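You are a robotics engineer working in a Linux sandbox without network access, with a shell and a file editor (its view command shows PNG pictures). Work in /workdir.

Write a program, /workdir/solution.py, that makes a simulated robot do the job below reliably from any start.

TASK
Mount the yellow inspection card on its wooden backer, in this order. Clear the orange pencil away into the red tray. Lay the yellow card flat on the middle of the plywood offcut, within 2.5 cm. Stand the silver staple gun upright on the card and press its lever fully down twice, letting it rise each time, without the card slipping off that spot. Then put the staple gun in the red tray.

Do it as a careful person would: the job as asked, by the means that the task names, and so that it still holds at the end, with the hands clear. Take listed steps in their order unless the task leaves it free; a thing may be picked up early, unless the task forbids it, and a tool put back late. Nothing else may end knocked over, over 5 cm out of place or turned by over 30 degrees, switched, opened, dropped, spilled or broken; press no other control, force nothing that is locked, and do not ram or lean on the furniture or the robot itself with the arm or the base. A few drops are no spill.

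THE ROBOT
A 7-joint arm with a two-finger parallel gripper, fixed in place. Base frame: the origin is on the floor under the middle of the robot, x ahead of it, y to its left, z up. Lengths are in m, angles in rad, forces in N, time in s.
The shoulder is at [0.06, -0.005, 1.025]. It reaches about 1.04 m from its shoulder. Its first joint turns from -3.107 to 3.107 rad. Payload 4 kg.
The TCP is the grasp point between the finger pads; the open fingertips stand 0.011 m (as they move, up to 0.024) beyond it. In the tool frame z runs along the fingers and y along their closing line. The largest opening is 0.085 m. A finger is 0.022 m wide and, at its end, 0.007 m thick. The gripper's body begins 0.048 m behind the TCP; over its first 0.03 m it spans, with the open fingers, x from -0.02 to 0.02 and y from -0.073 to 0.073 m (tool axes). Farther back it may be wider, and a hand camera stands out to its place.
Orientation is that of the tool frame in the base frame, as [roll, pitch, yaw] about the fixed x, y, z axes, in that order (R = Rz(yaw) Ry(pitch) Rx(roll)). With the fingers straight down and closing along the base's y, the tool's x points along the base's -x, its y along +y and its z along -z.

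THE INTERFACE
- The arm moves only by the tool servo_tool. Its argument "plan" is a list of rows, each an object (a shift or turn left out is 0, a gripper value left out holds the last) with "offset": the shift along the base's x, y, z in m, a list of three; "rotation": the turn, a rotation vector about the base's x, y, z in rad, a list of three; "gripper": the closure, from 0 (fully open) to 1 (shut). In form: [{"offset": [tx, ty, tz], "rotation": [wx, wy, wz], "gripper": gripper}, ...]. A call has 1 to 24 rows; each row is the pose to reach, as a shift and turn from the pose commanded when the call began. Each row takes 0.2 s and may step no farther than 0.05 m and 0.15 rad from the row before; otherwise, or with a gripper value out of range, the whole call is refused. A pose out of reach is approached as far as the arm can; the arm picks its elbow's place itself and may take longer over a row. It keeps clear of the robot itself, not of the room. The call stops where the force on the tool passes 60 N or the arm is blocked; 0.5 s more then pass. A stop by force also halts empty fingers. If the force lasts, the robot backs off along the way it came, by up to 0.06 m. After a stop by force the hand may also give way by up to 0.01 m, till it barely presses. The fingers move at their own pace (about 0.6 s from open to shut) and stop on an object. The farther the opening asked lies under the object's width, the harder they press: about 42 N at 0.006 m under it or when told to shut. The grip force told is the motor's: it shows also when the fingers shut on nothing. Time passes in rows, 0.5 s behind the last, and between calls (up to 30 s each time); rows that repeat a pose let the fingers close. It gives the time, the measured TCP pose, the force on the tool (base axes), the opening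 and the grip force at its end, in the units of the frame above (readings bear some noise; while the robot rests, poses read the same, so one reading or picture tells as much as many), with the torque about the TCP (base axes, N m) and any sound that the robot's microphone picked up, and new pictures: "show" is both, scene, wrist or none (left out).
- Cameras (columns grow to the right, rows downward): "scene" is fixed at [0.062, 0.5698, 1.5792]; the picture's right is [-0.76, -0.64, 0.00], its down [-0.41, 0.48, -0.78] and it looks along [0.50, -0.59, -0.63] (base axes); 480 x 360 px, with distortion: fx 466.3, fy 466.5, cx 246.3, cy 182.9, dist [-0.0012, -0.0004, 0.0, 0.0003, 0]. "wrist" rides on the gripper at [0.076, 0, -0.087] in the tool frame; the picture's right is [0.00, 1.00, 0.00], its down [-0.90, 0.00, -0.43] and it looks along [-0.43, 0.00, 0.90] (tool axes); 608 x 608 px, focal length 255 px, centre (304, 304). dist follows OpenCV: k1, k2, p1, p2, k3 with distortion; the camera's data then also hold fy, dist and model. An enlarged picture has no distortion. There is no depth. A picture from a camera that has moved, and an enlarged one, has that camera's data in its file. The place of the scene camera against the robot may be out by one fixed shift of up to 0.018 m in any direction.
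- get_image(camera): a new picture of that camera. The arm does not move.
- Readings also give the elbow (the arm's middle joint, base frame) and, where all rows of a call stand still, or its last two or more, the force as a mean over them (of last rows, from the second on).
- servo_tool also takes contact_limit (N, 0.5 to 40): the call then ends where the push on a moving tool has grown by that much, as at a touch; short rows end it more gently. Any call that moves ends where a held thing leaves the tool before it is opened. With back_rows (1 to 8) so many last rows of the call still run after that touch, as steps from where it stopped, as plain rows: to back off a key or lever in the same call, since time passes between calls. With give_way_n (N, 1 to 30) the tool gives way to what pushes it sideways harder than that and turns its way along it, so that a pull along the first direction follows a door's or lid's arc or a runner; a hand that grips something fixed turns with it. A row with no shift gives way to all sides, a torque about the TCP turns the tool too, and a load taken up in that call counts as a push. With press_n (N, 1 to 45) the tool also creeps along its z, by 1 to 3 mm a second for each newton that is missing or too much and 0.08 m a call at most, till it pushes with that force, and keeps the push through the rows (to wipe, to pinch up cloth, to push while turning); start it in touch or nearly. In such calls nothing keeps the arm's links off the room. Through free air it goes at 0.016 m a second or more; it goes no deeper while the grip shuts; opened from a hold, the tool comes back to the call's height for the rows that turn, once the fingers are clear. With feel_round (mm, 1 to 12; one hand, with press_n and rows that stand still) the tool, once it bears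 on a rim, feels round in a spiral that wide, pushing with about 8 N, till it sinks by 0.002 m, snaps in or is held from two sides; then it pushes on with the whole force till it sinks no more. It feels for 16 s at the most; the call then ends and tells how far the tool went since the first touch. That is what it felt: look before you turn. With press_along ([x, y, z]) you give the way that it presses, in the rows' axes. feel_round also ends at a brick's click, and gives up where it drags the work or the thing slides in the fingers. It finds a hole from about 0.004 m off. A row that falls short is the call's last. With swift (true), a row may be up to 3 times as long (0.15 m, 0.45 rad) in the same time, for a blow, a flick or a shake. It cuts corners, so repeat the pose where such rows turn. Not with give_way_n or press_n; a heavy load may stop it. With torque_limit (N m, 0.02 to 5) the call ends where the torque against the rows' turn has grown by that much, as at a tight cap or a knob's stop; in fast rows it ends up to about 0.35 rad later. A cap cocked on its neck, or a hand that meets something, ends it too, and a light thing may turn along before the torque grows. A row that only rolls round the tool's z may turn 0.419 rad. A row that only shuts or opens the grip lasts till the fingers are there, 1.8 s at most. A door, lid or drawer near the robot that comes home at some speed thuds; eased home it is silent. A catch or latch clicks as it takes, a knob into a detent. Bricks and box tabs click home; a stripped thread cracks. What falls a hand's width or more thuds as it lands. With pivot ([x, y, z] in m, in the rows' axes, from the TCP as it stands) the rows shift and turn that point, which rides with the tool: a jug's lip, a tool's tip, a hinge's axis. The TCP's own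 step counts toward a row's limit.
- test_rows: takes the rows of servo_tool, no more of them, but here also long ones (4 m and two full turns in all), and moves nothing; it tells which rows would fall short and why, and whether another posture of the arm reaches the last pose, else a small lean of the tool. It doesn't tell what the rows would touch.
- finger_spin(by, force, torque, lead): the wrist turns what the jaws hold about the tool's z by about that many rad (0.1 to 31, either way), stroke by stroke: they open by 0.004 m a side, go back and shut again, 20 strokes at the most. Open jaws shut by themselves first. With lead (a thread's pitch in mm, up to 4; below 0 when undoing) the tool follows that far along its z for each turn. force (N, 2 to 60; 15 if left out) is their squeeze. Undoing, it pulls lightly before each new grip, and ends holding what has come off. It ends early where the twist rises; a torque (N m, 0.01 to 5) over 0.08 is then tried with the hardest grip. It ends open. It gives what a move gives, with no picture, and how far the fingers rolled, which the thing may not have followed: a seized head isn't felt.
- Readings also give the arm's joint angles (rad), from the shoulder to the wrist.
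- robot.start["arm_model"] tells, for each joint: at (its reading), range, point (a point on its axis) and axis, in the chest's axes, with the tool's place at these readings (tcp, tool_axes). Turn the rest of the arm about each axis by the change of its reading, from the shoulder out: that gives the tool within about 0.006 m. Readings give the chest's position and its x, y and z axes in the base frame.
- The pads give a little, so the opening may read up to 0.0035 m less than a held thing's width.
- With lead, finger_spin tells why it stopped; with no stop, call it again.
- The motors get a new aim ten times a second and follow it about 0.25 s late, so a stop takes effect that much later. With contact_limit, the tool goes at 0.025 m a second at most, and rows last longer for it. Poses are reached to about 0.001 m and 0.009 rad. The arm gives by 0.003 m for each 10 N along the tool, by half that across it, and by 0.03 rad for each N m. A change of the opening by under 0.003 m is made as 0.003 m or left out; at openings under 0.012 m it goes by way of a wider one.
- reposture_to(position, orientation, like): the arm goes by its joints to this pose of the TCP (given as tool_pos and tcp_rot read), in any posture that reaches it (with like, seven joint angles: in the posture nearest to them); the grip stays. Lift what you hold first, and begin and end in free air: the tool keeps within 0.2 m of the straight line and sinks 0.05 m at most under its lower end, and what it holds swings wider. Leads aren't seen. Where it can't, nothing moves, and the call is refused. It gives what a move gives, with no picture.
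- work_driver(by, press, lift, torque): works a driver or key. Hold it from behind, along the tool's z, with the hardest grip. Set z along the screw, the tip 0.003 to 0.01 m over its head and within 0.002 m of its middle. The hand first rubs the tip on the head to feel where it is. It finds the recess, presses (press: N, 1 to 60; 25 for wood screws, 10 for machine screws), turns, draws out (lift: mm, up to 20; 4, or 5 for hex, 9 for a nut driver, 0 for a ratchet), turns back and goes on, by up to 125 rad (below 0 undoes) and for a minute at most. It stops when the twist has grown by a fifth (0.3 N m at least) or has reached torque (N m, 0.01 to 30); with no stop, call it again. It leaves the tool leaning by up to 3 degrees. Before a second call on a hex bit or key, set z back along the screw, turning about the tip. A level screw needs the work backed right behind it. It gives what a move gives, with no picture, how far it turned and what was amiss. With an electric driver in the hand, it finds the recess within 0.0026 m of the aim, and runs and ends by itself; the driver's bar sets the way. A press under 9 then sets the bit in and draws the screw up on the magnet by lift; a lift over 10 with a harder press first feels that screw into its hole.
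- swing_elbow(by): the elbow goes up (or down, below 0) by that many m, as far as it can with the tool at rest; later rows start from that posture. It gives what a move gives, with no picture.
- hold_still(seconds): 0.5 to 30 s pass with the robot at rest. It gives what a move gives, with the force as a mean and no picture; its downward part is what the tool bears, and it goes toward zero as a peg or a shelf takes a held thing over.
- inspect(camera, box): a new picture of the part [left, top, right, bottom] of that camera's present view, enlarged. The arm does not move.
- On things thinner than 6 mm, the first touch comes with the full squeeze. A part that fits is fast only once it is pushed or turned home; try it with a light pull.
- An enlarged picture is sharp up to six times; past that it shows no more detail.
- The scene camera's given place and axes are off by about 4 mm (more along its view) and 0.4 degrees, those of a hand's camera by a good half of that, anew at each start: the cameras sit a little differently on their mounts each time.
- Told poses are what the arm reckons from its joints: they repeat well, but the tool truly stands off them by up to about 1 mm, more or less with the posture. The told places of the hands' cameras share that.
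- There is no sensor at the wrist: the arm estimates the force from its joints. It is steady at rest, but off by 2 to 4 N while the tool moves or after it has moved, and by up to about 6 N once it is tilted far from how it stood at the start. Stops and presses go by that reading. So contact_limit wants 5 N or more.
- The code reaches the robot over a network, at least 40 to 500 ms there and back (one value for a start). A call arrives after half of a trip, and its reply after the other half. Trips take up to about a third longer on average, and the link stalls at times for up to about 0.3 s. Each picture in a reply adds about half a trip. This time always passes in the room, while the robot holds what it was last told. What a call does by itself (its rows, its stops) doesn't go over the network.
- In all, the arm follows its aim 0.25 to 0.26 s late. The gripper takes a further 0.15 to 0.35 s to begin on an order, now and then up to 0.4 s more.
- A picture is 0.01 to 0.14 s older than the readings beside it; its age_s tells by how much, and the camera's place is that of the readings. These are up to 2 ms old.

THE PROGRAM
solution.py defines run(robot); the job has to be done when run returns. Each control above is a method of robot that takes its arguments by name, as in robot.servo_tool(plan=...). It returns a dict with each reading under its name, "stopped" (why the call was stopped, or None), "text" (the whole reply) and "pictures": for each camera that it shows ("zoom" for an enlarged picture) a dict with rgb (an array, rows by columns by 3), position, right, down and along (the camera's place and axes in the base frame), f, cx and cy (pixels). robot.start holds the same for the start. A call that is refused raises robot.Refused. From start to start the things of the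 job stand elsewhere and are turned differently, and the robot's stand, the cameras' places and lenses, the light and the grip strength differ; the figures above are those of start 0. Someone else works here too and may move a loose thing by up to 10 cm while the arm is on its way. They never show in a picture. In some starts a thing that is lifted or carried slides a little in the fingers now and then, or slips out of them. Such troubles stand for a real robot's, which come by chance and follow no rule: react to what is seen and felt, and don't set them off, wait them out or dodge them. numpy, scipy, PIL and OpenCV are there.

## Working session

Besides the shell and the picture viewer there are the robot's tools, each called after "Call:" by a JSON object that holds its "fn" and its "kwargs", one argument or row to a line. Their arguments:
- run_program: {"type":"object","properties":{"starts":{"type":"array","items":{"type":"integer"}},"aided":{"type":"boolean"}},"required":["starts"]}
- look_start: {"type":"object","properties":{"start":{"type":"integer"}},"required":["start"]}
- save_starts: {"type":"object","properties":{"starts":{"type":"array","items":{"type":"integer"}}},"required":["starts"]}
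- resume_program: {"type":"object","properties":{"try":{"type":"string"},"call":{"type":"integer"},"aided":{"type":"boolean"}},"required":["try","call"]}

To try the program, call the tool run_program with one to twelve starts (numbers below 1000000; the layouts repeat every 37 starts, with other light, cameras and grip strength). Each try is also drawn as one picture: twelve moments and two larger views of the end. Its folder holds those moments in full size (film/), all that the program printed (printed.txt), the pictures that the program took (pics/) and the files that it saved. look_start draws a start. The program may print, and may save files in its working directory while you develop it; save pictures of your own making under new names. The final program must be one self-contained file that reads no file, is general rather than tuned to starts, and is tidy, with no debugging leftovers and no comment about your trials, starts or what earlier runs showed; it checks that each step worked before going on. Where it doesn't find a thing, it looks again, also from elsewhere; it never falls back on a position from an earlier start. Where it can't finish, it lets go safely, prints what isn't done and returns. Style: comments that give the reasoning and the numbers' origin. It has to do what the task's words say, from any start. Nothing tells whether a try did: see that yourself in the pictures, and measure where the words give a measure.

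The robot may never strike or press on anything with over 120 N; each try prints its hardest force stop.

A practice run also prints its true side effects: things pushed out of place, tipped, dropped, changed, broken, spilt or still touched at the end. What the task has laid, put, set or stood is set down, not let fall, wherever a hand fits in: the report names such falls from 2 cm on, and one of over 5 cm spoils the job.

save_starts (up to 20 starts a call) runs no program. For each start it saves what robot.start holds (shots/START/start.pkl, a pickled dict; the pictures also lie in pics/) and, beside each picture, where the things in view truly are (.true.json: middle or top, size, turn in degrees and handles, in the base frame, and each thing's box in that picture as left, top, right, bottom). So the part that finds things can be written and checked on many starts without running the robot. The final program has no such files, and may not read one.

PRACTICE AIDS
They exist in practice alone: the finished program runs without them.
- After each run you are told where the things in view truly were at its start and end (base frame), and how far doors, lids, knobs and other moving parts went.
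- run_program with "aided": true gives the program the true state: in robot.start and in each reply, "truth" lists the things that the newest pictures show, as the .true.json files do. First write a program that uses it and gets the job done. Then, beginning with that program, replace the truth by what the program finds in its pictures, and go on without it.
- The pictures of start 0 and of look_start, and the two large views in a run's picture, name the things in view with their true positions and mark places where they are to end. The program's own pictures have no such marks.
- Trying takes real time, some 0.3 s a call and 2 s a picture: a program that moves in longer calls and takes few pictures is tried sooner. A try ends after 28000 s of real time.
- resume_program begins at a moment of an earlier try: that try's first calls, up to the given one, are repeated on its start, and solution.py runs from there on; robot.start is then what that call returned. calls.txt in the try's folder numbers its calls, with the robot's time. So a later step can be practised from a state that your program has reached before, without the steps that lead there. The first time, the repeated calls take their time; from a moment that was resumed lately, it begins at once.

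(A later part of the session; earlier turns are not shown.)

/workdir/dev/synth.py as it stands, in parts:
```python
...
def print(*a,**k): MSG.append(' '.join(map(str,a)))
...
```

```bash
cd /workdir; cat src/c_room.py; ls runs | tail -30
```

```text
# ------------------------------------------------------------------ keeping clear

class Room:
    """What is known of the workplace, and how near points come to it."""

    def __init__(self):
        self.top = None       # the height of the bench top
        self.edge = None      # a Place on its front edge, heading out over the floor
        self.end = None       # the free end of that edge, as a coordinate across it
        self.things = {}      # name: Place
        self.clutter = None   # (corner, cell size, distances) for everything else

    def inside_edge(self, points):
        """How far points lie behind the bench's front edge."""
        return -self.edge.to_local(points)[..., 0]

    def inside(self, name, points):
        """How far points lie inside a thing's outline, seen from above."""
        offsets = abs(self.things[name].to_local(points)[..., :2])
        return (np.divide(SIZES[name][:2], 2) - offsets).min(-1)

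    def over(self, name, points):
        """Whether all these points lie over a thing."""
        return name in self.things and bool((self.inside(name, points) > 0).all())

    def blocks(self, skip):
        """Obstacles as (Place, lower corner, upper corner) in the Place's axes.

        skip names what is left out: things, "bench" or "tray's inside".
        """
        blocks = []
        if self.edge is not None:
            def furniture(out_from, out_to, from_end, up_from, up_to):
                span = sorted([self.end - np.sign(self.end) * from_end, -np.sign(self.end) * 2.0])
                blocks.append((self.edge._replace(z=self.top), (out_from, span[0], up_from),
                               (out_to, span[1], up_to)))
            # The bench's measured build, counted from its front edge, free end and top.
            # Wall and cupboard have 15 mm added, as the elbow strays from its planned place.
            if "bench" not in skip:
                furniture(-0.60, 0.000, 0.00, -0.9, 0.000)
            furniture(-0.10, 0.022, 0.00, -0.9, -0.033)   # drawer fronts
            furniture(-0.10, 0.058, 0.00, -0.9, -0.090)   # their handles
            furniture(-0.90, -0.560, 0.215, -0.9, 1.50)   # the wall behind it
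            furniture(-0.60, -0.185, 0.375, 0.50, 1.50)   # the cupboard on that wall
        elif self.top is not None:
            blocks.append((Place(0, 0, self.top, 0), (0.2, -2, -0.9), (2, 2, 0)))
        for name, place in self.things.items():
            if name in skip:
                continue
            if name == "gun":
                blocks += [(place, (u0, -half, 0), (u1, half, h)) for u0, u1, half, h in GUN_BLOCKS]
            elif name == "tray" and "tray's inside" in skip:
                (a, b, h), (c, d, _) = np.multiply([TRAY, TRAY_FLOOR], [0.5, 0.5, 1])
                blocks += [(place, (-a, -b, 0), (-c, b, h)), (place, (c, -b, 0), (a, b, h)),
                           (place, (-a, -b, 0), (a, -d, h)), (place, (-a, d, 0), (a, b, h))]
            else:
                a, b, h = SIZES[name]
                blocks.append((place, (-a / 2, -b / 2, 0), (a / 2, b / 2, h)))
        return blocks

    def gauge(self, skip=()):
        """A function that gives the distance from points to the nearest obstacle."""
        blocks = self.blocks(skip)
        middles = np.array([at.to_base(np.add(low, high) / 2) for at, low, high in blocks])
        halves = np.array([np.subtract(high, low) / 2 for _, low, high in blocks])
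        cos, sin = np.array([heading(at.yaw)[:2] for at, _, _ in blocks]).T

        def distance(points):
            x, y, z = (points[..., i, None] - middles[:, i] for i in range(3))
            a = np.abs(x * cos + y * sin) - halves[:, 0]
            b = np.abs(y * cos - x * sin) - halves[:, 1]
            c = np.abs(z) - halves[:, 2]
            outside = np.sqrt(np.maximum(a, 0) ** 2 + np.maximum(b, 0) ** 2 + np.maximum(c, 0) ** 2)
            nearest = (outside + np.minimum(np.maximum(np.maximum(a, b), c), 0)).min(-1)
            if self.clutter is not None:
                corner, cell, field = self.clutter
                cells = np.moveaxis((points - corner) / cell, -1, 0)
                clutter = ndimage.map_coordinates(field, cells, order=1, cval=1)
                nearest = np.minimum(nearest, clutter)
            return nearest
        return distance


Rating = namedtuple("Rating", "cost gap")
LEAST_GAP = -0.012    # the outlines of hand and clutter err on the large side by up to this much


class Planner:
    """Rates tool paths for clearance and reach, and searches for good ones.

    A cost of 1 weighs as much as a metre's detour. Costs only put the options in
    order; whether an option may be used at all hangs on its least gap.
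    """

    COMFORT = 0.025   # a gap that swallows the errors of sight, arm and corner cutting

    def __init__(self, arm, room):
        self.arm, self.room = arm, room
        self.random = np.random.default_rng(0)
        self.bumps = []   # poses in which the hand met something that the Room does not have

    def rate_samples(self, p, R, balls, gauge):
        """The Rating of closely spaced poses; a path out of reach has a gap of -1."""
        arm = self.arm
        q, elbow, wrist = arm.postures(p, R)
        hand = p[:, None] + balls[:, :3] @ R.transpose(0, 2, 1)
        links = elbow[:, None] + np.linspace(0, 0.8, 5)[:, None] * (wrist - elbow)[:, None]
        gaps = np.hstack([gauge(hand) - balls[:, 3], gauge(links) - 0.05]).min(1)
        # The robot's own column: 0.12 m round the shoulder's axis stays free.
        column = np.hypot(*np.moveaxis(hand[..., :2] - arm.shoulder[:2], -1, 0)) - balls[:, 3]
        gaps = np.minimum(gaps, column.min(1) - 0.12)
        q[:, 4:] = np.unwrap(q[:, 4:], axis=0)
        beyond = np.maximum(arm.low - q, q - arm.high).max()
        tight = np.maximum(1 - gaps / self.COMFORT, 0) ** 2
        cost = 2 * tight.max() + tight.mean() + 5 * max(beyond + 0.1, 0)
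        for bump in self.bumps:    # shunned within a hand's radius and 0.45 rad (a trace of 2.8)
            alike = (R * bump.R).sum((1, 2)) > 2.8
            cost += 2 * np.any(alike & (np.linalg.norm(p - bump.p, axis=1) < 0.045))
        return Rating(cost + 10, -1.0) if beyond > 0 else Rating(cost, gaps.min())

    def rate(self, poses, balls, gauge):
        """The Rating of the straight moves through these poses."""
        legs = [(poses[0].p[None], poses[0].R[None])]
        legs += [between(a, b, 0.015, 0.15) for a, b in zip(poses, poses[1:])]
        return self.rate_samples(*(np.concatenate(part) for part in zip(*legs)), balls, gauge)

    def effort(self, pose):
        """A small cost for the joint travel to a pose, to choose among equals."""
        return 0.05 * np.abs(self.arm.posture(pose) - self.arm.joints).max()

    def route(self, goal, opening, load=None, skip=()):
        """The poses of the best path found from here to goal; None if it is not free.

        The path has three free corners, each a position and the share of the turn
        done by then. They start from a few plain shapes and are then shaken at
        random, keeping what helps. load is the points of a held thing in the
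        tool's axes: it is kept low and over the bench, in case it slips out.
        """
        start, room = self.arm.pose, self.room
        gauge = room.gauge(skip)
        balls = hand_balls(opening)
        if load is not None:
            balls = np.vstack([balls, np.c_[load, np.zeros(len(load))]])
        turned = self.turning(start, goal, keep_level=load is not None)
        # A free path keeps 3 mm off everything, unless one of its ends is tighter still.
        least = min(0.006, *(self.rate([end], balls, gauge).gap for end in (start, goal))) - 0.003

        def samples(corners):
            """Positions and axes every 0.02 m or 0.135 rad after the start; the path's length."""
            knots = np.vstack([[*start.p, 0], corners, [*goal.p, 1]])
            steps = np.diff(knots, axis=0)
            lengths = np.linalg.norm(steps[:, :3], axis=1)
            counts = np.maximum(lengths / 0.02, np.abs(steps[:, 3]) * turned.angle / 0.135)
            marks = np.concatenate([i + np.linspace(0, 1, int(n) + 2)[1:]
                                    for i, n in enumerate(counts)])
            path = np.column_stack([np.interp(marks, range(len(knots)), k) for k in knots.T])
            return path[:, :3], turned(path[:, 3]), lengths.sum() + 0.1 * np.abs(steps[:, 3]).sum()

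        def rated(corners):
            p, R, length = samples(corners)
            cost, gap = self.rate_samples(p, R, balls, gauge)
            if load is not None:
                held = p[:, None] + load @ R.transpose(0, 2, 1)
                cost += 4 * (held[..., 2].min(1) - room.top).mean()
                cost += 10 * np.maximum(0.03 - room.inside_edge(held.mean(1)), 0).mean()
            return Rating(cost + length, gap), corners

        def finished(rating, corners):
            poses = [Pose(p, R) for p, R in zip(*samples(corners)[:2])]
            return poses if rating.gap > max(least, LEAST_GAP) else None

        shares = np.array([0.25, 0.5, 0.75])
        line = start.p + shares[:, None] * (goal.p - start.p)
        best = rated(np.c_[line, shares])
        if best[0].gap >= self.COMFORT and load is None:
            return finished(*best)
        shapes = [best]
        ends = np.array([start.p, (start.p + goal.p) / 2, goal.p])
        for rise in (0.0, 0.03, 0.07, 0.12, 0.18):
            for inward in (0.0, 0.1, 0.25):     # the air near the robot is the emptiest
                corners = ends + inward * (self.arm.shoulder - ends) * [[0.3], [1], [0.3]]
                corners[:, 2] = ends[:, 2].max() + rise
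                shapes.append(rated(np.c_[corners, [0, 0.5, 1]]))
        shapes.sort(key=lambda shape: shape[0].cost)
        for rating, corners in shapes[:4]:
            for spread in np.geomspace(0.08, 0.01, 120):
                shake = self.random.normal(size=(3, 4)) * [1, 1, 0.6, 4] * spread
                shaken = corners + shake * (self.random.random((3, 1)) < 0.6)
                shaken[:, 3] = np.clip(shaken[:, 3], 0, 1)
                rating, corners = min((rating, corners), rated(shaken), key=lambda r: r[0].cost)
            best = min(best, (rating, corners), key=lambda r: r[0].cost)
            if best[0].gap > 0.6 * self.COMFORT:
                break
        return finished(*best)

    def turning(self, start, goal, keep_level):
        """The tool's axes as a function of the share of the turn from start to goal.

        The last joint cannot pass its end, so the turn may have to go the long way
        round: about the vertical if something is held, else about the tool's z.
        """
        rotation = Rotation.from_matrix(goal.R @ start.R.T).as_rotvec()
        p, R = between(start, goal, 0.02, 0.1)
        wrist = np.unwrap(np.r_[self.arm.joints[6], self.arm.postures(p, R)[0][:, 6]])
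        extra = 2 * np.pi * np.round(wrist[-1] / (2 * np.pi))
        in_base, in_tool = (-extra * UP, 0 * UP) if keep_level else (0 * UP, extra * UP)

        def turned(shares):
            first, second, third = (Rotation.from_rotvec(np.outer(shares, part)).as_matrix()
                                    for part in (in_base, rotation, in_tool))
            return first @ second @ start.R @ third
        turned.angle = np.linalg.norm(in_base + rotation + start.R @ in_tool)
        return turned

033_start5031
034_start5028
034_start5921
034_start5923
034_start5925
034_start5928
034_start5934
034_start5936
034_start5941
034_start5949
034_start5953
034_start5954
034_start5956
035_start5921
035_start5949
036_start5949
036_start5954
037_start7030
037_start7031
037_start7032
037_start7033
037_start7034
037_start7035
037_start7036
037_start7037
037_start7038
037_start7039
037_start7040
037_start7041
038_start7041
```

```bash
cd /workdir; ls runs/038_start7041 | head -20; grep -n -E "hold|true" runs/038_start7041/log.txt | cut -c1-230 | head -130
```

```text
calls.txt
film
film.png
h001.pkl
h002.pkl
h003.pkl
h004.pkl
h005.pkl
h006.pkl
h007.pkl
h008.pkl
h009.pkl
h010.pkl
h011.pkl
h012.pkl
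h013.pkl
h014.pkl
h015.pkl
h016.pkl
h017.pkl
92:  hold gun t 238.3 [ 0.6142 -0.0945  0.9885] F [ 0.7  0.5 -9. ] T [-0.25  0.   -0.1 ] w 0.0336 grip 17.8 go  []
93:      true 1 in hand [-0.0054 -0.0004  0.0421] tilt 0 yaw -81.0 z [0.899, 1.0]
95:  hold gun t 240.1 [ 0.5613 -0.0786  1.0031] F [ 1.   1.5 -7.7] T [-0.35  0.08 -0.1 ] w 0.0336 grip 17.6 go  []
96:      true 2 in hand [-0.0056  0.0003  0.0417] tilt 0 yaw -86.0 z [0.914, 1.015]
97:  hold gun t 241.6 [ 0.5045 -0.047   1.0158] F [ 0.   0.7 -7.3] T [-0.31 -0.04 -0.06] w 0.0336 grip 17.5 go  []
98:      true 3 in hand [-0.005  -0.0003  0.0423] tilt 0 yaw -100.0 z [0.926, 1.027]
99:  hold gun t 243.2 [ 0.445  -0.0149  1.0147] F [-0.1  1.7 -7. ] T [-0.42 -0.1  -0.13] w 0.0336 grip 17.5 go  []
100:      true 4 in hand [-0.0047 -0.0006  0.0422] tilt 0 yaw -111.0 z [0.925, 1.026]
101:  hold gun t 244.2 [ 0.4263 -0.0147  1.0145] F [-0.2  1.2 -9.3] T [-0.29 -0.07 -0.14] w 0.0336 grip 17.3 go  []
102:      true 5 in hand [-0.0049 -0.0011  0.042 ] tilt 0 yaw -112.0 z [0.925, 1.026]
106:  hold gun t 247.1 [ 0.4277 -0.0144  1.0144] F [ 0.3  0.8 -9.6] T [-0.25 -0.03 -0.06] w 0.0336 grip 17.8 go  []
107:      true 6 in hand [-0.0045 -0.001   0.0418] tilt 0 yaw -112.0 z [0.925, 1.026]
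108:  hold gun t 248.1 [ 0.4276 -0.0148  1.0099] F [ 0.9  2.4 -8. ] T [-0.48  0.13 -0.01] w 0.0336 grip 17.7 feel  []
109:      true 7 in hand [-0.0047  0.0001  0.0414] tilt 0 yaw -112.0 z [0.92, 1.021]
112:  hold gun t 251.5 [ 0.4283 -0.0154  0.9901] F [-1.2  2.1 -5.5] T [-0.53 -0.21 -0.16] w 0.0336 grip 17.8 feel stopped in row 12: the force on the tool changed by as much as was asked; the commanded po []
113:      true 8 in hand [-0.005  -0.0002  0.0418] tilt 0 yaw -112.0 z [0.901, 1.001]
115:  hold gun t 252.8 [ 0.4279 -0.0149  0.9906] F [-0.7  0.8 -7.3] T [-0.25 -0.04 -0.14] w 0.0336 grip 17.4 feel stopped in row 3: the force on the tool changed by as much as was asked; the commanded pos []
116:      true 9 in hand [-0.0049 -0.0005  0.0421] tilt 0 yaw -112.0 z [0.901, 1.002]
163:  hold gun t 350.5 [ 0.4295 -0.0174  1.006 ] F [ -0.4   1.1 -11.6] T [ 0.01 -0.26 -0.24] w 0.0357 grip 17.1 go  []
164:      true 10 in hand [0.0163 0.0003 0.0452] tilt 7 yaw -112.0 z [0.898, 1.02]
166:  hold gun t 352.5 [0.4244 0.0056 1.0143] F [-0.1  2.6 -8.2] T [-0.33 -0.1  -0.13] w 0.0351 grip 17.2 go  []
167:      true 11 in hand [0.0195 0.0005 0.0459] tilt 10 yaw -83.0 z [0.9, 1.029]
168:  hold gun t 354.1 [0.4215 0.0176 1.0181] F [ 0.2  1.9 -8.3] T [-0.24 -0.1  -0.06] w 0.0348 grip 17.1 go  []
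169:      true 12 in hand [0.0199 0.0009 0.0466] tilt 10 yaw -53.0 z [0.903, 1.033]
170:  hold gun t 355.6 [0.4174 0.0301 1.0231] F [-1.1 -0.5 -8.7] T [ 0.03 -0.21 -0.18] w 0.0348 grip 17.8 go  []
171:      true 13 in hand [0.0208 0.0009 0.046 ] tilt 11 yaw -22.0 z [0.907, 1.039]
172:  hold gun t 357.2 [0.4145 0.0419 1.0302] F [ 0.6  1.4 -8.9] T [-0.22  0.01  0.04] w 0.0348 grip 17.6 go  []
173:      true 14 in hand [ 0.0214 -0.0003  0.0469] tilt 11 yaw 8.0 z [0.913, 1.046]
174:  hold gun t 358.7 [0.4102 0.0538 1.0359] F [-0.9 -0.8 -7.9] T [ 0.12 -0.17 -0.08] w 0.0348 grip 16.9 go  []
175:      true 15 in hand [0.0218 0.0003 0.0463] tilt 12 yaw 39.0 z [0.918, 1.052]
176:  hold gun t 360.2 [0.407  0.0661 1.0425] F [ 0.5  0.3 -8.3] T [-0.02  0.08 -0.18] w 0.0348 grip 17.2 go  []
177:      true 16 in hand [0.0217 0.0002 0.0472] tilt 12 yaw 69.0 z [0.924, 1.059]
178:  hold gun t 361.5 [0.407  0.0654 1.0418] F [ -0.6   1.4 -10.1] T [-0.31 -0.08 -0.07] w 0.0348 grip 17.1 follow  []
179:      true 17 in hand [0.0211 0.0002 0.0467] tilt 12 yaw 70.0 z [0.924, 1.058]
181:  hold gun t 363.0 [0.4037 0.0777 1.0479] F [-1.4 -0.8 -8.7] T [-0.03 -0.21  0.02] w 0.0348 grip 17.5 go  []
182:      true 18 in hand [ 0.0217 -0.0006  0.0464] tilt 12 yaw 100.0 z [0.929, 1.065]
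183:  hold gun t 364.7 [0.4267 0.131  1.0502] F [-0.4  1.8 -7. ] T [-0.25  0.01 -0.15] w 0.0345 grip 17.6 go  []
184:      true 19 in hand [ 0.023  -0.0002  0.0472] tilt 12 yaw 129.0 z [0.93, 1.067]
185:  hold gun t 366.4 [0.4592 0.1983 1.0522] F [-1.4  2.  -8.7] T [-0.38 -0.36 -0.05] w 0.0345 grip 17.2 go  []
186:      true 20 in hand [ 0.0226 -0.0013  0.0462] tilt 13 yaw 157.0 z [0.932, 1.07]
187:  hold gun t 368.0 [0.4826 0.2701 1.0495] F [ 0.5 -0.6 -9.5] T [-0.02 -0.06 -0.05] w 0.0315 grip 19.7 go  []
188:      true 21 in hand [ 0.0142 -0.0016  0.0552] tilt 2 yaw 173.0 z [0.942, 1.049]
189:  hold gun t 369.3 [0.4823 0.27   1.0499] F [-0.4 -0.9 -9.9] T [-0.02 -0.13  0.05] w 0.0315 grip 19.8 follow  []
190:      true 22 in hand [ 0.0137 -0.0021  0.0548] tilt 2 yaw 173.0 z [0.942, 1.049]
193:  hold gun t 370.2 [0.4823 0.2702 1.0498] F [ 0.4 -0.3 -9.8] T [-0.07 -0.01 -0.04] w 0.0315 grip 19.6 run  []
194:      true 23 in hand [ 0.0137 -0.0023  0.0548] tilt 2 yaw 173.0 z [0.942, 1.049]
195:  hold gun t 372.1 [0.482  0.2702 1.0995] F [ -0.9   2.1 -11.4] T [-0.41 -0.33 -0.2 ] w 0.0315 grip 19.3 go  []
196:      true 24 in hand [ 0.0146 -0.0024  0.055 ] tilt 2 yaw 173.0 z [0.991, 1.099]
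198:  hold gun t 374.0 [0.4874 0.2332 1.129 ] F [ 0.9  4.5 -9.2] T [-0.73  0.16 -0.35] w 0.0315 grip 19.4 go  []
199:      true 25 in hand [ 0.0147 -0.0022  0.0555] tilt 2 yaw 165.0 z [1.021, 1.128]
200:  hold gun t 375.5 [0.4282 0.1904 1.1143] F [-0.3 -0.6 -9.8] T [ 0.   -0.08  0.06] w 0.0312 grip 19.4 go  []
201:      true 26 in hand [ 0.014  -0.0012  0.0552] tilt 2 yaw 136.0 z [1.006, 1.114]
202:  hold gun t 377.1 [0.3714 0.148  1.1011] F [ 1.9  1.7 -8.6] T [-0.16  0.2  -0.3 ] w 0.0312 grip 19.8 go  []
203:      true 27 in hand [ 0.0147 -0.0009  0.0556] tilt 3 yaw 106.0 z [0.992, 1.101]
204:  hold gun t 378.6 [0.313  0.1038 1.0874] F [ 0.2  1.3 -8.9] T [-0.12  0.04 -0.06] w 0.0312 grip 19.4 go  []
205:      true 28 in hand [ 0.0149 -0.0001  0.0548] tilt 2 yaw 76.0 z [0.979, 1.087]
206:  hold gun t 380.1 [0.2988 0.0684 1.0796] F [-0.6  0.9 -8.3] T [-0.12 -0.16  0.07] w 0.0312 grip 20.0 go  []
207:      true 29 in hand [ 0.0146 -0.0003  0.0551] tilt 3 yaw 46.0 z [0.971, 1.079]
208:  hold gun t 381.6 [0.3221 0.0372 1.077 ] F [-0.8  0.3 -8.6] T [-0.2  -0.23 -0.08] w 0.0312 grip 20.3 go  []
209:      true 30 in hand [ 0.0143 -0.0003  0.0556] tilt 3 yaw 15.0 z [0.968, 1.077]
210:  hold gun t 383.2 [0.3462 0.0081 1.0759] F [-0.2  3.8 -9.1] T [-0.58 -0.12  0.15] w 0.0312 grip 19.6 go  []
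211:      true 31 in hand [ 0.0154 -0.0009  0.0551] tilt 2 yaw -16.0 z [0.968, 1.075]
212:  hold gun t 384.8 [ 0.3707 -0.0221  1.0747] F [-2.6  2.4 -9.5] T [-0.35 -0.33 -0.09] w 0.0312 grip 19.9 go  []
213:      true 32 in hand [ 0.0149 -0.0003  0.0551] tilt 3 yaw -47.0 z [0.966, 1.074]
214:  hold gun t 386.3 [ 0.3955 -0.0524  1.0725] F [ -1.3   2.4 -10.4] T [-0.34 -0.16 -0.19] w 0.0312 grip 19.8 go  []
215:      true 33 in hand [ 0.015  -0.0001  0.0547] tilt 3 yaw -77.0 z [0.963, 1.072]
216:  hold gun t 387.8 [ 0.4217 -0.034   1.0663] F [ -1.6   0.7 -10.6] T [-0.11 -0.29 -0.27] w 0.0312 grip 20.0 go  []
217:      true 34 in hand [ 0.0163 -0.0006  0.0548] tilt 3 yaw -106.0 z [0.956, 1.066]
218:  hold gun t 388.8 [ 0.4292 -0.018   1.0637] F [-1.5  0.4 -8.3] T [-0.15 -0.22 -0.02] w 0.0312 grip 19.6 go  []
219:      true 35 in hand [ 0.0157 -0.0002  0.0545] tilt 3 yaw -112.0 z [0.954, 1.063]
220:  hold gun t 389.7 [ 0.4294 -0.0176  1.0632] F [-1.  -0.5 -9.3] T [ 0.   -0.21 -0.03] w 0.0312 grip 19.7 back_off  []
221:      true 36 in hand [ 0.0164 -0.0001  0.0547] tilt 3 yaw -112.0 z [0.953, 1.063]
222:  hold gun t 392.9 [ 0.4297 -0.0181  1.0278] F [-1.5  1.  -7.7] T [-0.31 -0.26 -0.21] w 0.0312 grip 19.9 feel  []
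223:      true 37 in hand [ 0.0155 -0.0006  0.0548] tilt 3 yaw -112.0 z [0.918, 1.027]
225:  hold gun t 395.6 [ 0.4289 -0.0171  1.0059] F [-0.3 -0.8 -4. ] T [-0.4  -0.06  0.01] w 0.0312 grip 19.6 feel stopped in row 10: the force on the tool changed by as much as was asked; the commanded po []
226:      true 38 in hand [0.0127 0.0001 0.0565] tilt 1 yaw -112.0 z [0.901, 1.001]
228:  hold gun t 397.1 [ 0.4291 -0.0169  1.0059] F [ 0.3 -1.2 -5. ] T [-0.3   0.09  0.04] w 0.0312 grip 19.4 feel stopped in row 3: the force on the tool changed by as much as was asked; the commanded pos []
229:      true 39 in hand [0.0129 0.0002 0.0564] tilt 1 yaw -112.0 z [0.901, 1.001]
250:  hold gun t 446.8 [ 0.4309 -0.0158  1.0071] F [ 0.2  0.1 -9.1] T [ 0.08 -0.11 -0.1 ] w 0.0345 grip 16.3 go  []
251:      true 40 in hand [0.0173 0.0001 0.0458] tilt 7 yaw -111.0 z [0.898, 1.019]
253:  hold gun t 449.8 [ 0.4311 -0.0157  1.008 ] F [-1.8 -0.2 -6.6] T [ 0.01 -0.22 -0.03] w 0.0345 grip 15.2 go  []
254:      true 41 in hand [0.018  0.0006 0.0464] tilt 7 yaw -81.0 z [0.898, 1.021]
255:  hold gun t 451.3 [ 0.431  -0.0172  1.0098] F [-1.7  1.5 -8.2] T [-0.19 -0.21 -0.14] w 0.0345 grip 15.6 go  []
256:      true 42 in hand [0.0186 0.0005 0.047 ] tilt 8 yaw -50.0 z [0.898, 1.023]
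257:  hold gun t 452.9 [ 0.4313 -0.0157  1.0108] F [-1.9  2.8 -9.4] T [-0.3  -0.09  0.13] w 0.0339 grip 15.3 go  []
258:      true 43 in hand [0.02   0.0008 0.0462] tilt 9 yaw -20.0 z [0.897, 1.024]
259:  hold gun t 454.5 [ 0.4316 -0.0176  1.0135] F [-0.4  3.3 -6.9] T [-0.43  0.03  0.21] w 0.0339 grip 14.7 go  []
260:      true 44 in hand [0.0205 0.     0.0467] tilt 10 yaw 11.0 z [0.898, 1.028]
261:  hold gun t 456.0 [ 0.4324 -0.0171  1.0136] F [ 0.2  0.3 -8.6] T [ 0.03  0.04 -0.14] w 0.0339 grip 14.6 go  []
262:      true 45 in hand [ 0.0204 -0.0001  0.0469] tilt 10 yaw 41.0 z [0.898, 1.028]
263:  hold gun t 457.6 [ 0.4308 -0.0163  1.0163] F [-0.4  0.3 -8.6] T [-0.15  0.01 -0.05] w 0.0336 grip 14.9 go  []
264:      true 46 in hand [ 0.0216 -0.0004  0.0469] tilt 11 yaw 72.0 z [0.898, 1.031]
265:  hold gun t 459.1 [ 0.4302 -0.017   1.0176] F [ -2.   -0.2 -10.7] T [-0.26 -0.34  0.11] w 0.0336 grip 13.8 go  []
266:      true 47 in hand [ 0.0235 -0.0012  0.0473] tilt 12 yaw 102.0 z [0.897, 1.033]
267:  hold gun t 461.1 [ 0.4302 -0.0158  1.0195] F [  0.8   2.6 -10.4] T [-0.6  -0.03 -0.22] w 0.0336 grip 17.4 go  []
268:      true 48 in hand [ 0.0256 -0.0015  0.0471] tilt 13 yaw 134.0 z [0.897, 1.035]
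269:  hold gun t 462.7 [0.4465 0.0564 1.0326] F [ -1.3  -0.4 -11.7] T [-0.2  -0.49  0.11] w 0.0336 grip 17.5 go  []
270:      true 49 in hand [ 0.0248 -0.0014  0.0476] tilt 13 yaw 133.0 z [0.91, 1.048]
271:  hold gun t 464.3 [0.4655 0.1253 1.0428] F [ 0.  0. -9.] T [-0.12 -0.19  0.01] w 0.0336 grip 17.5 go  []
272:      true 50 in hand [ 0.0251 -0.001   0.0477] tilt 13 yaw 131.0 z [0.92, 1.058]
273:  hold gun t 465.8 [0.4824 0.1967 1.0535] F [  0.3  -0.2 -10.3] T [-0.19 -0.11 -0.1 ] w 0.0336 grip 17.3 go  []
274:      true 51 in hand [ 0.0248 -0.0011  0.0476] tilt 13 yaw 130.0 z [0.931, 1.069]
275:  hold gun t 467.1 [0.4827 0.1964 1.0545] F [-0.1  0.8 -9.5] T [-0.21 -0.05 -0.06] w 0.0336 grip 16.9 follow  []
276:      true 52 in hand [ 0.0245 -0.0004  0.0477] tilt 13 yaw 129.0 z [0.932, 1.07]
278:  hold gun t 469.1 [0.4901 0.2697 1.0519] F [ -0.7   1.4 -10.5] T [-0.44 -0.27 -0.11] w 0.0312 grip 19.8 go  []
279:      true 53 in hand [ 0.0154 -0.0013  0.0538] tilt 4 yaw 153.0 z [0.942, 1.053]
280:  hold gun t 470.4 [0.4902 0.2697 1.0519] F [  0.2   1.4 -10.6] T [-0.36 -0.11 -0.2 ] w 0.0312 grip 19.9 follow  []
281:      true 54 in hand [ 0.0155 -0.0014  0.0537] tilt 4 yaw 153.0 z [0.942, 1.053]
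284:  hold gun t 471.4 [0.4902 0.2697 1.0518] F [  0.2   1.4 -10.6] T [-0.37 -0.1  -0.2 ] w 0.0312 grip 19.4 run  []
285:      true 55 in hand [ 0.0154 -0.0014  0.0536] tilt 4 yaw 153.0 z [0.942, 1.053]
286:  hold gun t 473.3 [0.4907 0.2694 1.1013] F [ -0.5   2.9 -10.2] T [-0.53 -0.17 -0.25] w 0.0312 grip 19.3 go  []
287:      true 56 in hand [ 0.0162 -0.0014  0.0538] tilt 4 yaw 153.0 z [0.991, 1.103]
289:  hold gun t 475.2 [0.5073 0.2228 1.1434] F [-1.4  2.5 -8.5] T [-0.34 -0.23 -0.11] w 0.0312 grip 18.8 go  []
290:      true 57 in hand [ 0.0158 -0.0006  0.054 ] tilt 4 yaw 139.0 z [1.033, 1.145]
291:  hold gun t 476.8 [0.4706 0.1736 1.1352] F [  0.2   2.3 -10. ] T [-0.44 -0.05 -0.21] w 0.0312 grip 18.9 go  []
292:      true 58 in hand [ 0.0161 -0.0012  0.0538] tilt 3 yaw 125.0 z [1.026, 1.136]
293:  hold gun t 478.3 [0.4167 0.1232 1.1084] F [ 1.8  0.4 -9.7] T [-0.1   0.18 -0.25] w 0.0312 grip 19.0 go  []
294:      true 59 in hand [ 0.0159 -0.0013  0.0541] tilt 3 yaw 110.0 z [0.999, 1.11]
295:  hold gun t 479.9 [0.3618 0.0734 1.0819] F [-0.3  3.8 -8.4] T [-0.48 -0.03 -0.09] w 0.0312 grip 19.1 go  []
296:      true 60 in hand [ 0.0159 -0.0008  0.0535] tilt 4 yaw 94.0 z [0.972, 1.084]
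297:  hold gun t 481.6 [0.3222 0.0325 1.0619] F [-0.2  0.3 -9.3] T [-0.05  0.01  0.06] w 0.0312 grip 19.1 go  []
298:      true 61 in hand [ 0.0155 -0.0002  0.0537] tilt 4 yaw 76.0 z [0.953, 1.064]
299:  hold gun t 483.1 [0.3226 0.0235 1.0644] F [ 0.6  2.6 -9. ] T [-0.32  0.06  0.07] w 0.0312 grip 19.2 go  []
300:      true 62 in hand [ 0.0163 -0.0004  0.054 ] tilt 3 yaw 46.0 z [0.955, 1.065]
301:  hold gun t 484.7 [0.3237 0.0126 1.0666] F [-0.7  1.2 -9.9] T [-0.32  0.01  0.17] w 0.0312 grip 19.7 go  []
302:      true 63 in hand [ 0.0164 -0.0004  0.054 ] tilt 4 yaw 16.0 z [0.956, 1.068]
303:  hold gun t 486.2 [0.3251 0.0022 1.0691] F [-1.5  0.9 -8.1] T [-0.34 -0.36 -0.04] w 0.0312 grip 19.7 go  []
304:      true 64 in hand [ 0.0158 -0.0005  0.0538] tilt 4 yaw -14.0 z [0.959, 1.07]
305:  hold gun t 487.8 [ 0.3252 -0.0083  1.0714] F [-1.5  3.3 -9.7] T [-0.48 -0.18 -0.12] w 0.0312 grip 19.1 go  []
306:      true 65 in hand [ 0.0162 -0.0002  0.0539] tilt 4 yaw -44.0 z [0.961, 1.073]
```

```bash
cd /workdir; cat dev/hooks.py; cat dev/hooks_eyes.py
```

```text
# ---- dev hooks
_init=Job.__init__
def _i(self,robot):
    global JOB; JOB=self; _init(self,robot)
Job.__init__=_i
_route=Planner.route
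def _r(self,goal,*a,**k):
    t=time.process_time(); r=_route(self,goal,*a,**k); opening,load,skip=a
    if r is None: log('blocked',goal.p); return r
    g=self.rate_samples(np.array([p.p for p in r]),np.array([p.R for p in r]),hand_balls(opening) if load is None else with_load(opening,load),self.room.gauge(skip))
    log('route',goal.p,'cost',float(g.cost),'gap',float(g.gap),'n',len(r),'cpu',round(time.process_time()-t,1)); return r
Planner.route=_r
_read=Arm.read
def _rd(self,reply):
    _read(self,reply); self.clock=reply['clock']
    ex=[l for l in reply['text'].split('\n') if l.startswith(('heard','out of reach'))]
    if reply['stopped'] or ex: log('t',reply['clock'],self.pose.p,'F',self.force,'w',self.opening,(reply['stopped'] or '')[:70],ex)
Arm.read=_rd
_rep=Arm.reposture
def _rp(self,pose):
    q=self.joints; r=_rep(self,pose); log('reposture',r,np.round(q,2),'->',np.round(self.joints,2)); return r
Arm.reposture=_rp
_re=Arm.raise_elbow
def _rel(self):
    w=self.postures(self.pose.p[None],self.pose.R[None])[1][0]; e=self.elbow; p=self.pose.p; t=self.clock; _re(self)
    if self.clock!=t: log('elbow off',float(np.linalg.norm(w-e)),'->',float(np.linalg.norm(w-self.elbow)),'tcp moved',float(np.linalg.norm(p-self.pose.p)),'dt',round(self.clock-t,1),np.round(self.joints,2))
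Arm.raise_elbow=_rel
_print=print
def print(*a,**k):
    _print(*a,**k)
    if not k: log('PRINT',*a)

for _n in ('move_pencil','check_edge','slide_card_to_edge','centre_card','move_card','stand_gun_on_card','stand_gun_aside','press_lever','put_gun_away'):
    def _w(self,_f=getattr(Job,_n),_n=_n): log('STEP',_n,'t',self.arm.clock); return _f(self)
    setattr(Job,_n,_w)

def _extra(tag):
    r=JOB.eyes.robot.get_image(camera='wrist'); SNAPS[0]+=1; room=JOB.room; h=JOB.held
    pickle.dump(dict(pic=r['pictures']['wrist'],truth={},now=[],chain=[tag],tag=(tag,),opening=JOB.arm.opening,pose=tuple(JOB.arm.pose),held=h and h[0],held_place=h and tuple(h.place),held_grip=h and tuple(h.grip),
                     held_points=None if not h else JOB.arm.pose.p+h.load@JOB.arm.pose.R.T,all=r.get('truth'),
                     things={k:tuple(p) for k,p in room.things.items()},top=room.top,edge=room.edge and tuple(room.edge),end=room.end),open(f'x{SNAPS[0]:03d}.pkl','wb'))
    log('extra',SNAPS[0],tag)
_take=Job.take
def _t(self,name,points):
    _take(self,name,points)
Job.take=_t
_sd=Job.set_down
def _s2(self,pose):
    _sd(self,pose); log('set down dz',float(self.arm.pose.p[2]-pose.p[2]),'w',self.arm.opening)
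Job.set_down=_s2

_feel=Arm.feel
def _fl(self,goal,step=0.002,springy=False):
    a=self.pose.p; r=_feel(self,goal,step,springy); log('feel',a,'->',goal.p,'got',self.pose.p,r,'F',self.force,'w',self.opening,'q',np.round(self.joints,2)); return r
Arm.feel=_fl


# ---- dev hooks (eyes)
import pickle, time, sys
NAMES={'pencil':'carpenter pencil','card':'inspection placard','plywood':'plywood offcut','tray':'punch list tray','gun':'staple gun'}
def log(*a):
    with open('log.txt','a') as f: print(*[np.round(x,4) if isinstance(x,(float,np.ndarray)) else x for x in a],file=f)
def true_place(t):
    c=t.get('centre',t.get('top')); z=t['foot_top_z'][0] if 'foot_top_z' in t else c[2]-0.004
    return Place(c[0],c[1],z,np.radians(t['yaw']))
TRUTH={}; NOW=[]; SNAPS=[0]
def _snap(self,held=None):
    r=self.robot.get_image(camera='wrist'); SNAPS[0]+=1; NOW.clear()
    for t in r.get('truth') or ():
        for k,v in NAMES.items():
            if t['name']==v: TRUTH[k]=t; NOW.append(k)
    f=sys._getframe(1); chain=[]; tag=f.f_locals.get('names',())
    while f and f.f_code.co_name!='run': chain.append(f.f_code.co_name); f=f.f_back
    room=self.room
    pickle.dump(dict(pic=r['pictures']['wrist'],truth=dict(TRUTH),now=list(NOW),chain=chain,tag=tag,opening=JOB.arm.opening,pose=tuple(JOB.arm.pose),held=JOB.held and JOB.held[0],held_points=held,all=r.get('truth'),
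                     things={k:tuple(p) for k,p in room.things.items()},top=room.top,edge=room.edge and tuple(room.edge),end=room.end),open(f'v{SNAPS[0]:03d}.pkl','wb'))
    log('snap',SNAPS[0],'t',JOB.arm.clock,'/'.join([c for c in chain[::-1] if c not in('look','_l','_s','review','<lambda>')][-3:]),tag,'w',JOB.arm.opening)
    return View(r['pictures']['wrist'],held)
Eyes.snap=_snap
LAST={}
_bf=Eyes.best_fit
def _b(self,name,views,starts):
    LAST[name]=f=_bf(self,name,views,starts); return f
Eyes.best_fit=_b
def _report(self,old,names):
    for name,f in LAST.items():
        p=self.room.things.get(name); ok=p is not old.get(name)
        if not ok and name not in names: continue
        msg=f'   {name} {("ok" if name in names else "NOTICED") if ok else "MISS"} {np.round(f.place[:3],4)} {np.degrees(f.place.yaw):.0f} share {f.share:.2f} n {f.count:.0f} doubt {f.doubt*1000:.1f}'
        if ok and name in old: msg+=f' moved {flat_distance(old[name],p)*1000:.0f}'+(' !!' if not old[name].matches(p) else '')
        if name in NOW and p is not None:
            T=true_place(TRUTH[name]); T=T.shifted(-0.0122) if name=='pencil' else T
            msg+=f' err {np.round(T.to_local(p.point)*1000,1)} {np.degrees(wrapped(p.yaw-T.yaw,2*np.pi if name=="gun" else np.pi)):.1f} tilt {TRUTH[name].get("tilt")}'
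        if name=='card' and ok: msg+=f' edge {self.room.inside_edge(p.point)*1000:.0f}'
        log(msg)
_look=Eyes.look
def _l(self,*names,held=None):
    old=dict(self.room.things); LAST.clear(); r=_look(self,*names,held=held); _report(self,old,names); return r
Eyes.look=_l
_search=Eyes.search
def _s(self,views):
    old=dict(self.room.things); LAST.clear(); r=_search(self,views); _report(self,old,list(BODIES)); log('search missing',r); return r
Eyes.search=_s
_felt=Eyes.felt
def _fe(self,name,z): _felt(self,name,z); log('felt',name,'z',float(z[2]),'top',float(self.room.top))
Eyes.felt=_fe

_ee=exact_edge
def exact_edge(views,edge,reach):
    r=_ee(views,edge,reach); log('   edge',len(views),reach,'none' if r is None else f'shift {edge.to_local(r.point)[0]*1000:.0f} turn {np.degrees(r.yaw-edge.yaw):.1f} {np.round(r.point,4)}'); return r
```

```bash
cd /workdir; head -5 runs/037_start7030/calls.txt | cut -c1-300; for d in runs/037_*; do echo $d $(grep -c . $d/calls.txt) $(cat $d/printed.txt | tr '\n' '|' | cut -c1-300); done; grep -h -o "grip [0-9.]*" runs/0*/log.txt | wc -l; grep -l "grip [0-9]" runs/0*/log.txt
```

```text
1 8.8 s reposture_to
2 8.8 s get_image
3 11.3 s reposture_to
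4 11.3 s get_image
5 13.8 s reposture_to
runs/037_start7030 191 Done.|
runs/037_start7031 225 Setback: the card was moved. Looking again.|Done.|
runs/037_start7032 208 Setback: the card was moved. Looking again.|Done.|
runs/037_start7033 203 Done.|
runs/037_start7034 203 Done.|
runs/037_start7035 211 Done.|
runs/037_start7036 197 Done.|
runs/037_start7037 206 Done.|
runs/037_start7038 212 Setback: the card was moved. Looking again.|Done.|
runs/037_start7039 236 Setback: the card was moved. Looking again.|Done.|
runs/037_start7040 195 Done.|
runs/037_start7041 406 Setback: the jaws shut to 0 mm, which is not the card. Looking again.|Setback: the gun slid down in the fingers. Looking again.|Setback: the gun slid down in the fingers. Looking again.|Setback: the arm was stopped. Looking again.|Stopped, as the gun cannot be found. Not done: putting the staple gun
242
runs/021_start240/log.txt
runs/021_start241/log.txt
runs/021_start242/log.txt
runs/021_start243/log.txt
runs/021_start244/log.txt
runs/021_start245/log.txt
runs/022_start250/log.txt
runs/022_start251/log.txt
runs/022_start252/log.txt
runs/022_start253/log.txt
runs/038_start7041/log.txt
```

```bash
cd /workdir; grep -n -E "STEP|PRINT|true" runs/038_start7041/log.txt | awk '/STEP|PRINT/{print; n=0; next} {n++; if(n<=2) print}' | cut -c1-200; python3 - <<'E'
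import pickle
d=pickle.load(open('/workdir/runs/038_start7041/h010.pkl','rb'))
for t in d['all']:
    if t['name']=='staple gun': print(t)
print(d['pose'])
E
```

```text
26:STEP move_pencil t 46.7
52:STEP slide_card_to_edge t 106.6
75:STEP move_card t 158.7
86:STEP stand_gun_on_card t 220.4
93:      true 1 in hand [-0.0054 -0.0004  0.0421] tilt 0 yaw -81.0 z [0.899, 1.0]
96:      true 2 in hand [-0.0056  0.0003  0.0417] tilt 0 yaw -86.0 z [0.914, 1.015]
123:STEP press_lever t 261.3
136:STEP press_lever t 289.9
157:STEP put_gun_away t 330.2
164:      true 10 in hand [0.0163 0.0003 0.0452] tilt 7 yaw -112.0 z [0.898, 1.02]
167:      true 11 in hand [0.0195 0.0005 0.0459] tilt 10 yaw -83.0 z [0.9, 1.029]
192:PRINT Setback: the gun slid down in the fingers. Looking again.
194:      true 23 in hand [ 0.0137 -0.0023  0.0548] tilt 2 yaw 173.0 z [0.942, 1.049]
196:      true 24 in hand [ 0.0146 -0.0024  0.055 ] tilt 2 yaw 173.0 z [0.991, 1.099]
243:STEP put_gun_away t 417.9
251:      true 40 in hand [0.0173 0.0001 0.0458] tilt 7 yaw -111.0 z [0.898, 1.019]
254:      true 41 in hand [0.018  0.0006 0.0464] tilt 7 yaw -81.0 z [0.898, 1.021]
283:PRINT Setback: the gun slid down in the fingers. Looking again.
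285:      true 55 in hand [ 0.0154 -0.0014  0.0536] tilt 4 yaw 153.0 z [0.942, 1.053]
287:      true 56 in hand [ 0.0162 -0.0014  0.0538] tilt 4 yaw 153.0 z [0.991, 1.103]
331:STEP stand_gun_aside t 511.9
338:      true 74 in hand [ 0.0029 -0.0004  0.0458] tilt 2 yaw -111.0 z [0.914, 1.02]
341:      true 75 in hand [0.0033 0.0003 0.0461] tilt 3 yaw -106.0 z [0.913, 1.021]
342:PRINT Setback: the gun slid down in the fingers. Looking again.
344:      true 76 in hand [ 0.0042 -0.0002  0.0459] tilt 3 yaw -106.0 z [0.913, 1.021]
346:      true 77 in hand [ 0.0048 -0.0005  0.0467] tilt 3 yaw -105.0 z [0.962, 1.071]
371:STEP stand_gun_aside t 566.4
378:      true 83 in hand [ 0.0019 -0.0004  0.0449] tilt 1 yaw -110.0 z [0.916, 1.018]
381:      true 84 in hand [ 0.0038 -0.0003  0.0458] tilt 2 yaw -104.0 z [0.916, 1.023]
408:STEP slide_card_to_edge t 613.0
432:STEP move_card t 663.0
441:STEP centre_card t 704.6
458:STEP stand_gun_on_card t 737.5
466:      true 91 in hand [-0.0059  0.0001  0.041 ] tilt 2 yaw -90.0 z [0.895, 1.001]
469:      true 92 in hand [-0.0079 -0.0002  0.0417] tilt 3 yaw -101.0 z [0.908, 1.019]
496:STEP press_lever t 779.0
509:STEP press_lever t 811.8
529:STEP put_gun_away t 846.9
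535:      true 100 in hand [0.0151 0.     0.0449] tilt 6 yaw -112.0 z [0.901, 1.02]
538:      true 101 in hand [0.0252 0.0005 0.046 ] tilt 13 yaw -112.0 z [0.897, 1.035]
552:PRINT Setback: the gun slid down in the fingers. Looking again.
554:      true 108 in hand [ 0.0229 -0.0003  0.0503] tilt 11 yaw 39.0 z [0.892, 1.025]
556:      true 109 in hand [ 0.0227 -0.0009  0.0496] tilt 11 yaw 40.0 z [0.941, 1.074]
592:STEP stand_gun_aside t 911.9
599:      true 122 in hand [-0.0054  0.0003  0.041 ] tilt 0 yaw -112.0 z [0.921, 1.021]
602:      true 123 in hand [-0.0047  0.0003  0.0411] tilt 0 yaw -112.0 z [0.935, 1.036]
632:STEP centre_card t 960.8
648:STEP stand_gun_on_card t 991.0
655:      true 131 in hand [-0.0059  0.0004  0.0416] tilt 0 yaw -90.0 z [0.899, 1.0]
658:      true 132 in hand [-0.0058  0.0001  0.042 ] tilt 0 yaw -90.0 z [0.918, 1.019]
680:STEP press_lever t 1029.0
693:STEP press_lever t 1056.9
713:STEP put_gun_away t 1092.1
720:      true 138 in hand [0.0164 0.0006 0.0449] tilt 7 yaw -112.0 z [0.899, 1.02]
723:      true 139 in hand [0.0184 0.0009 0.0455] tilt 8 yaw -83.0 z [0.899, 1.022]
745:PRINT Setback: the gun slid down in the fingers. Looking again.
747:      true 150 in hand [ 0.013  -0.0015  0.0557] tilt 1 yaw 166.0 z [0.942, 1.046]
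749:      true 151 in hand [ 0.0129 -0.0012  0.0555] tilt 1 yaw 166.0 z [0.992, 1.095]
800:STEP put_gun_away t 1179.5
808:      true 169 in hand [0.0163 0.0008 0.0569] tilt 0 yaw -112.0 z [0.901, 1.001]
809:PRINT Setback: the arm was stopped. Looking again.
811:      true 170 in hand [0.0161 0.0007 0.057 ] tilt 0 yaw -112.0 z [0.901, 1.001]
813:      true 171 in hand [0.0163 0.0003 0.0569] tilt 0 yaw -112.0 z [0.951, 1.051]
840:STEP put_gun_away t 1232.2
847:      true 177 in hand [-0.0189 -0.0006  0.0424] tilt 8 yaw -112.0 z [0.901, 1.024]
850:      true 178 in hand [-0.0271 -0.      0.0427] tilt 13 yaw -132.0 z [0.892, 1.031]
861:PRINT Setback: the gun slid down in the fingers. Looking again.
863:      true 184 in hand [-0.0142  0.0168  0.0685] tilt 15 yaw 173.0 z [0.915, 1.045]
865:      true 185 in hand [-0.0145  0.0166  0.0684] tilt 14 yaw 173.0 z [0.965, 1.095]
892:PRINT Stopped, as too many tries went wrong. Not done: putting the staple gun in the tray.
{'name': 'staple gun', 'centre': [0.433, -0.008, 0.959], 'size': [0.18, 0.05, 0.1], 'yaw': -112.0, 'tilt': 7, 'foot_top_z': [0.898, 1.02], 'handles': [[0.441, 0.013, 0.975]]}
(array([ 0.4295, -0.0174,  1.006 ]), array([[-0.3165903 , -0.9275298 ,  0.19864302],
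       [-0.78759645,  0.37374676,  0.48990325],
       [-0.52864205, -0.00135192, -0.84884378]]))
```

```bash
cd /workdir; for f in runs/021_*/log.txt runs/022_*/log.txt; do echo $f; grep -E "grip [0-9]" $f | cut -c1-200 | head -4; done; cat runs/038_start7041/printed.txt | head; ls shots | head -5; cat shots/0/pics/*wrist.true.json 2>/dev/null | head -c 1500 || ls shots/0
```

```text
runs/021_start240/log.txt
PRINT regrip 0.0319
runs/021_start241/log.txt
PRINT regrip 0.0321
runs/021_start242/log.txt
PRINT regrip 0.0
runs/021_start243/log.txt
PRINT regrip 0.0324
runs/021_start244/log.txt
PRINT regrip 0.0
runs/021_start245/log.txt
PRINT regrip 0.0
runs/022_start250/log.txt
PRINT regrip 0.0317
runs/022_start251/log.txt
PRINT regrip 0.032
runs/022_start252/log.txt
PRINT regrip 0.0315
runs/022_start253/log.txt
PRINT regrip 0.0
runs/022_start254/log.txt
runs/022_start255/log.txt
runs/022_start256/log.txt
runs/022_start257/log.txt
Setback: the gun slid down in the fingers. Looking again.
Setback: the gun slid down in the fingers. Looking again.
Setback: the gun slid down in the fingers. Looking again.
Setback: the gun slid down in the fingers. Looking again.
Setback: the gun slid down in the fingers. Looking again.
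Setback: the arm was stopped. Looking again.
Setback: the gun slid down in the fingers. Looking again.
Stopped, as too many tries went wrong. Not done: putting the staple gun in the tray.
0
1
10
1000
1001
{"time_s": 0.0, "things": [{"name": "carpenter pencil", "centre": [0.47, -0.031, 0.902], "size": [0.18, 0.014, 0.008], "yaw": -90.0, "tilt": 0, "foot_top_z": [0.898, 0.906], "box": [342, 316, 446, 325]}, {"name": "punch list tray", "top": [0.656, 0.279, 0.884], "size": [0.236, 0.156], "yaw": -3.0}, {"name": "inspection placard", "centre": [0.681, -0.124, 0.881], "size": [0.14, 0.1, 0.003], "yaw": 0.0, "tilt": 0, "foot_top_z": [0.88, 0.883], "box": [311, 375, 360, 423]}, {"name": "plywood offcut", "centre": [0.47, -0.019, 0.889], "size": [0.243, 0.08, 0.018], "yaw": -112.0, "tilt": 0, "foot_top_z": [0.88, 0.898], "box": [328, 272, 469, 357]}, {"name": "staple gun", "centre": [0.641, 0.06, 0.93], "size": [0.18, 0.05, 0.1], "yaw": -118.0, "tilt": 0, "foot_top_z": [0.88, 0.98], "handles": [[0.65, 0.078, 0.949]], "box": [383, 366, 408, 418]}, {"name": "staple gun lever", "centre": [0.646, 0.069, 1.003], "handles": [[0.674, 0.122, 1.022]], "moves": "turns", "axis": [-0.88, 0.47, 0.0], "pivot": [0.608, -0.002, 0.986], "now": -0.0, "shut_open": [0.0, 17.0]}]}
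```

```bash
cd /workdir; python3 - <<'E'
import pickle, numpy as np
from PIL import Image
ims=[]
for n in (1,10,20,21,91,169):
    d=pickle.load(open(f'/workdir/runs/038_start7041/h{n:03d}.pkl','rb'))
    ims.append(np.array(d['pic']['rgb']))
im=np.vstack([np.hstack(ims[:3]),np.hstack(ims[3:])])
Image.fromarray(im.astype('uint8')).resize((1500,1000)).save('view/hold.png')
E
```

```text
(no output)
```

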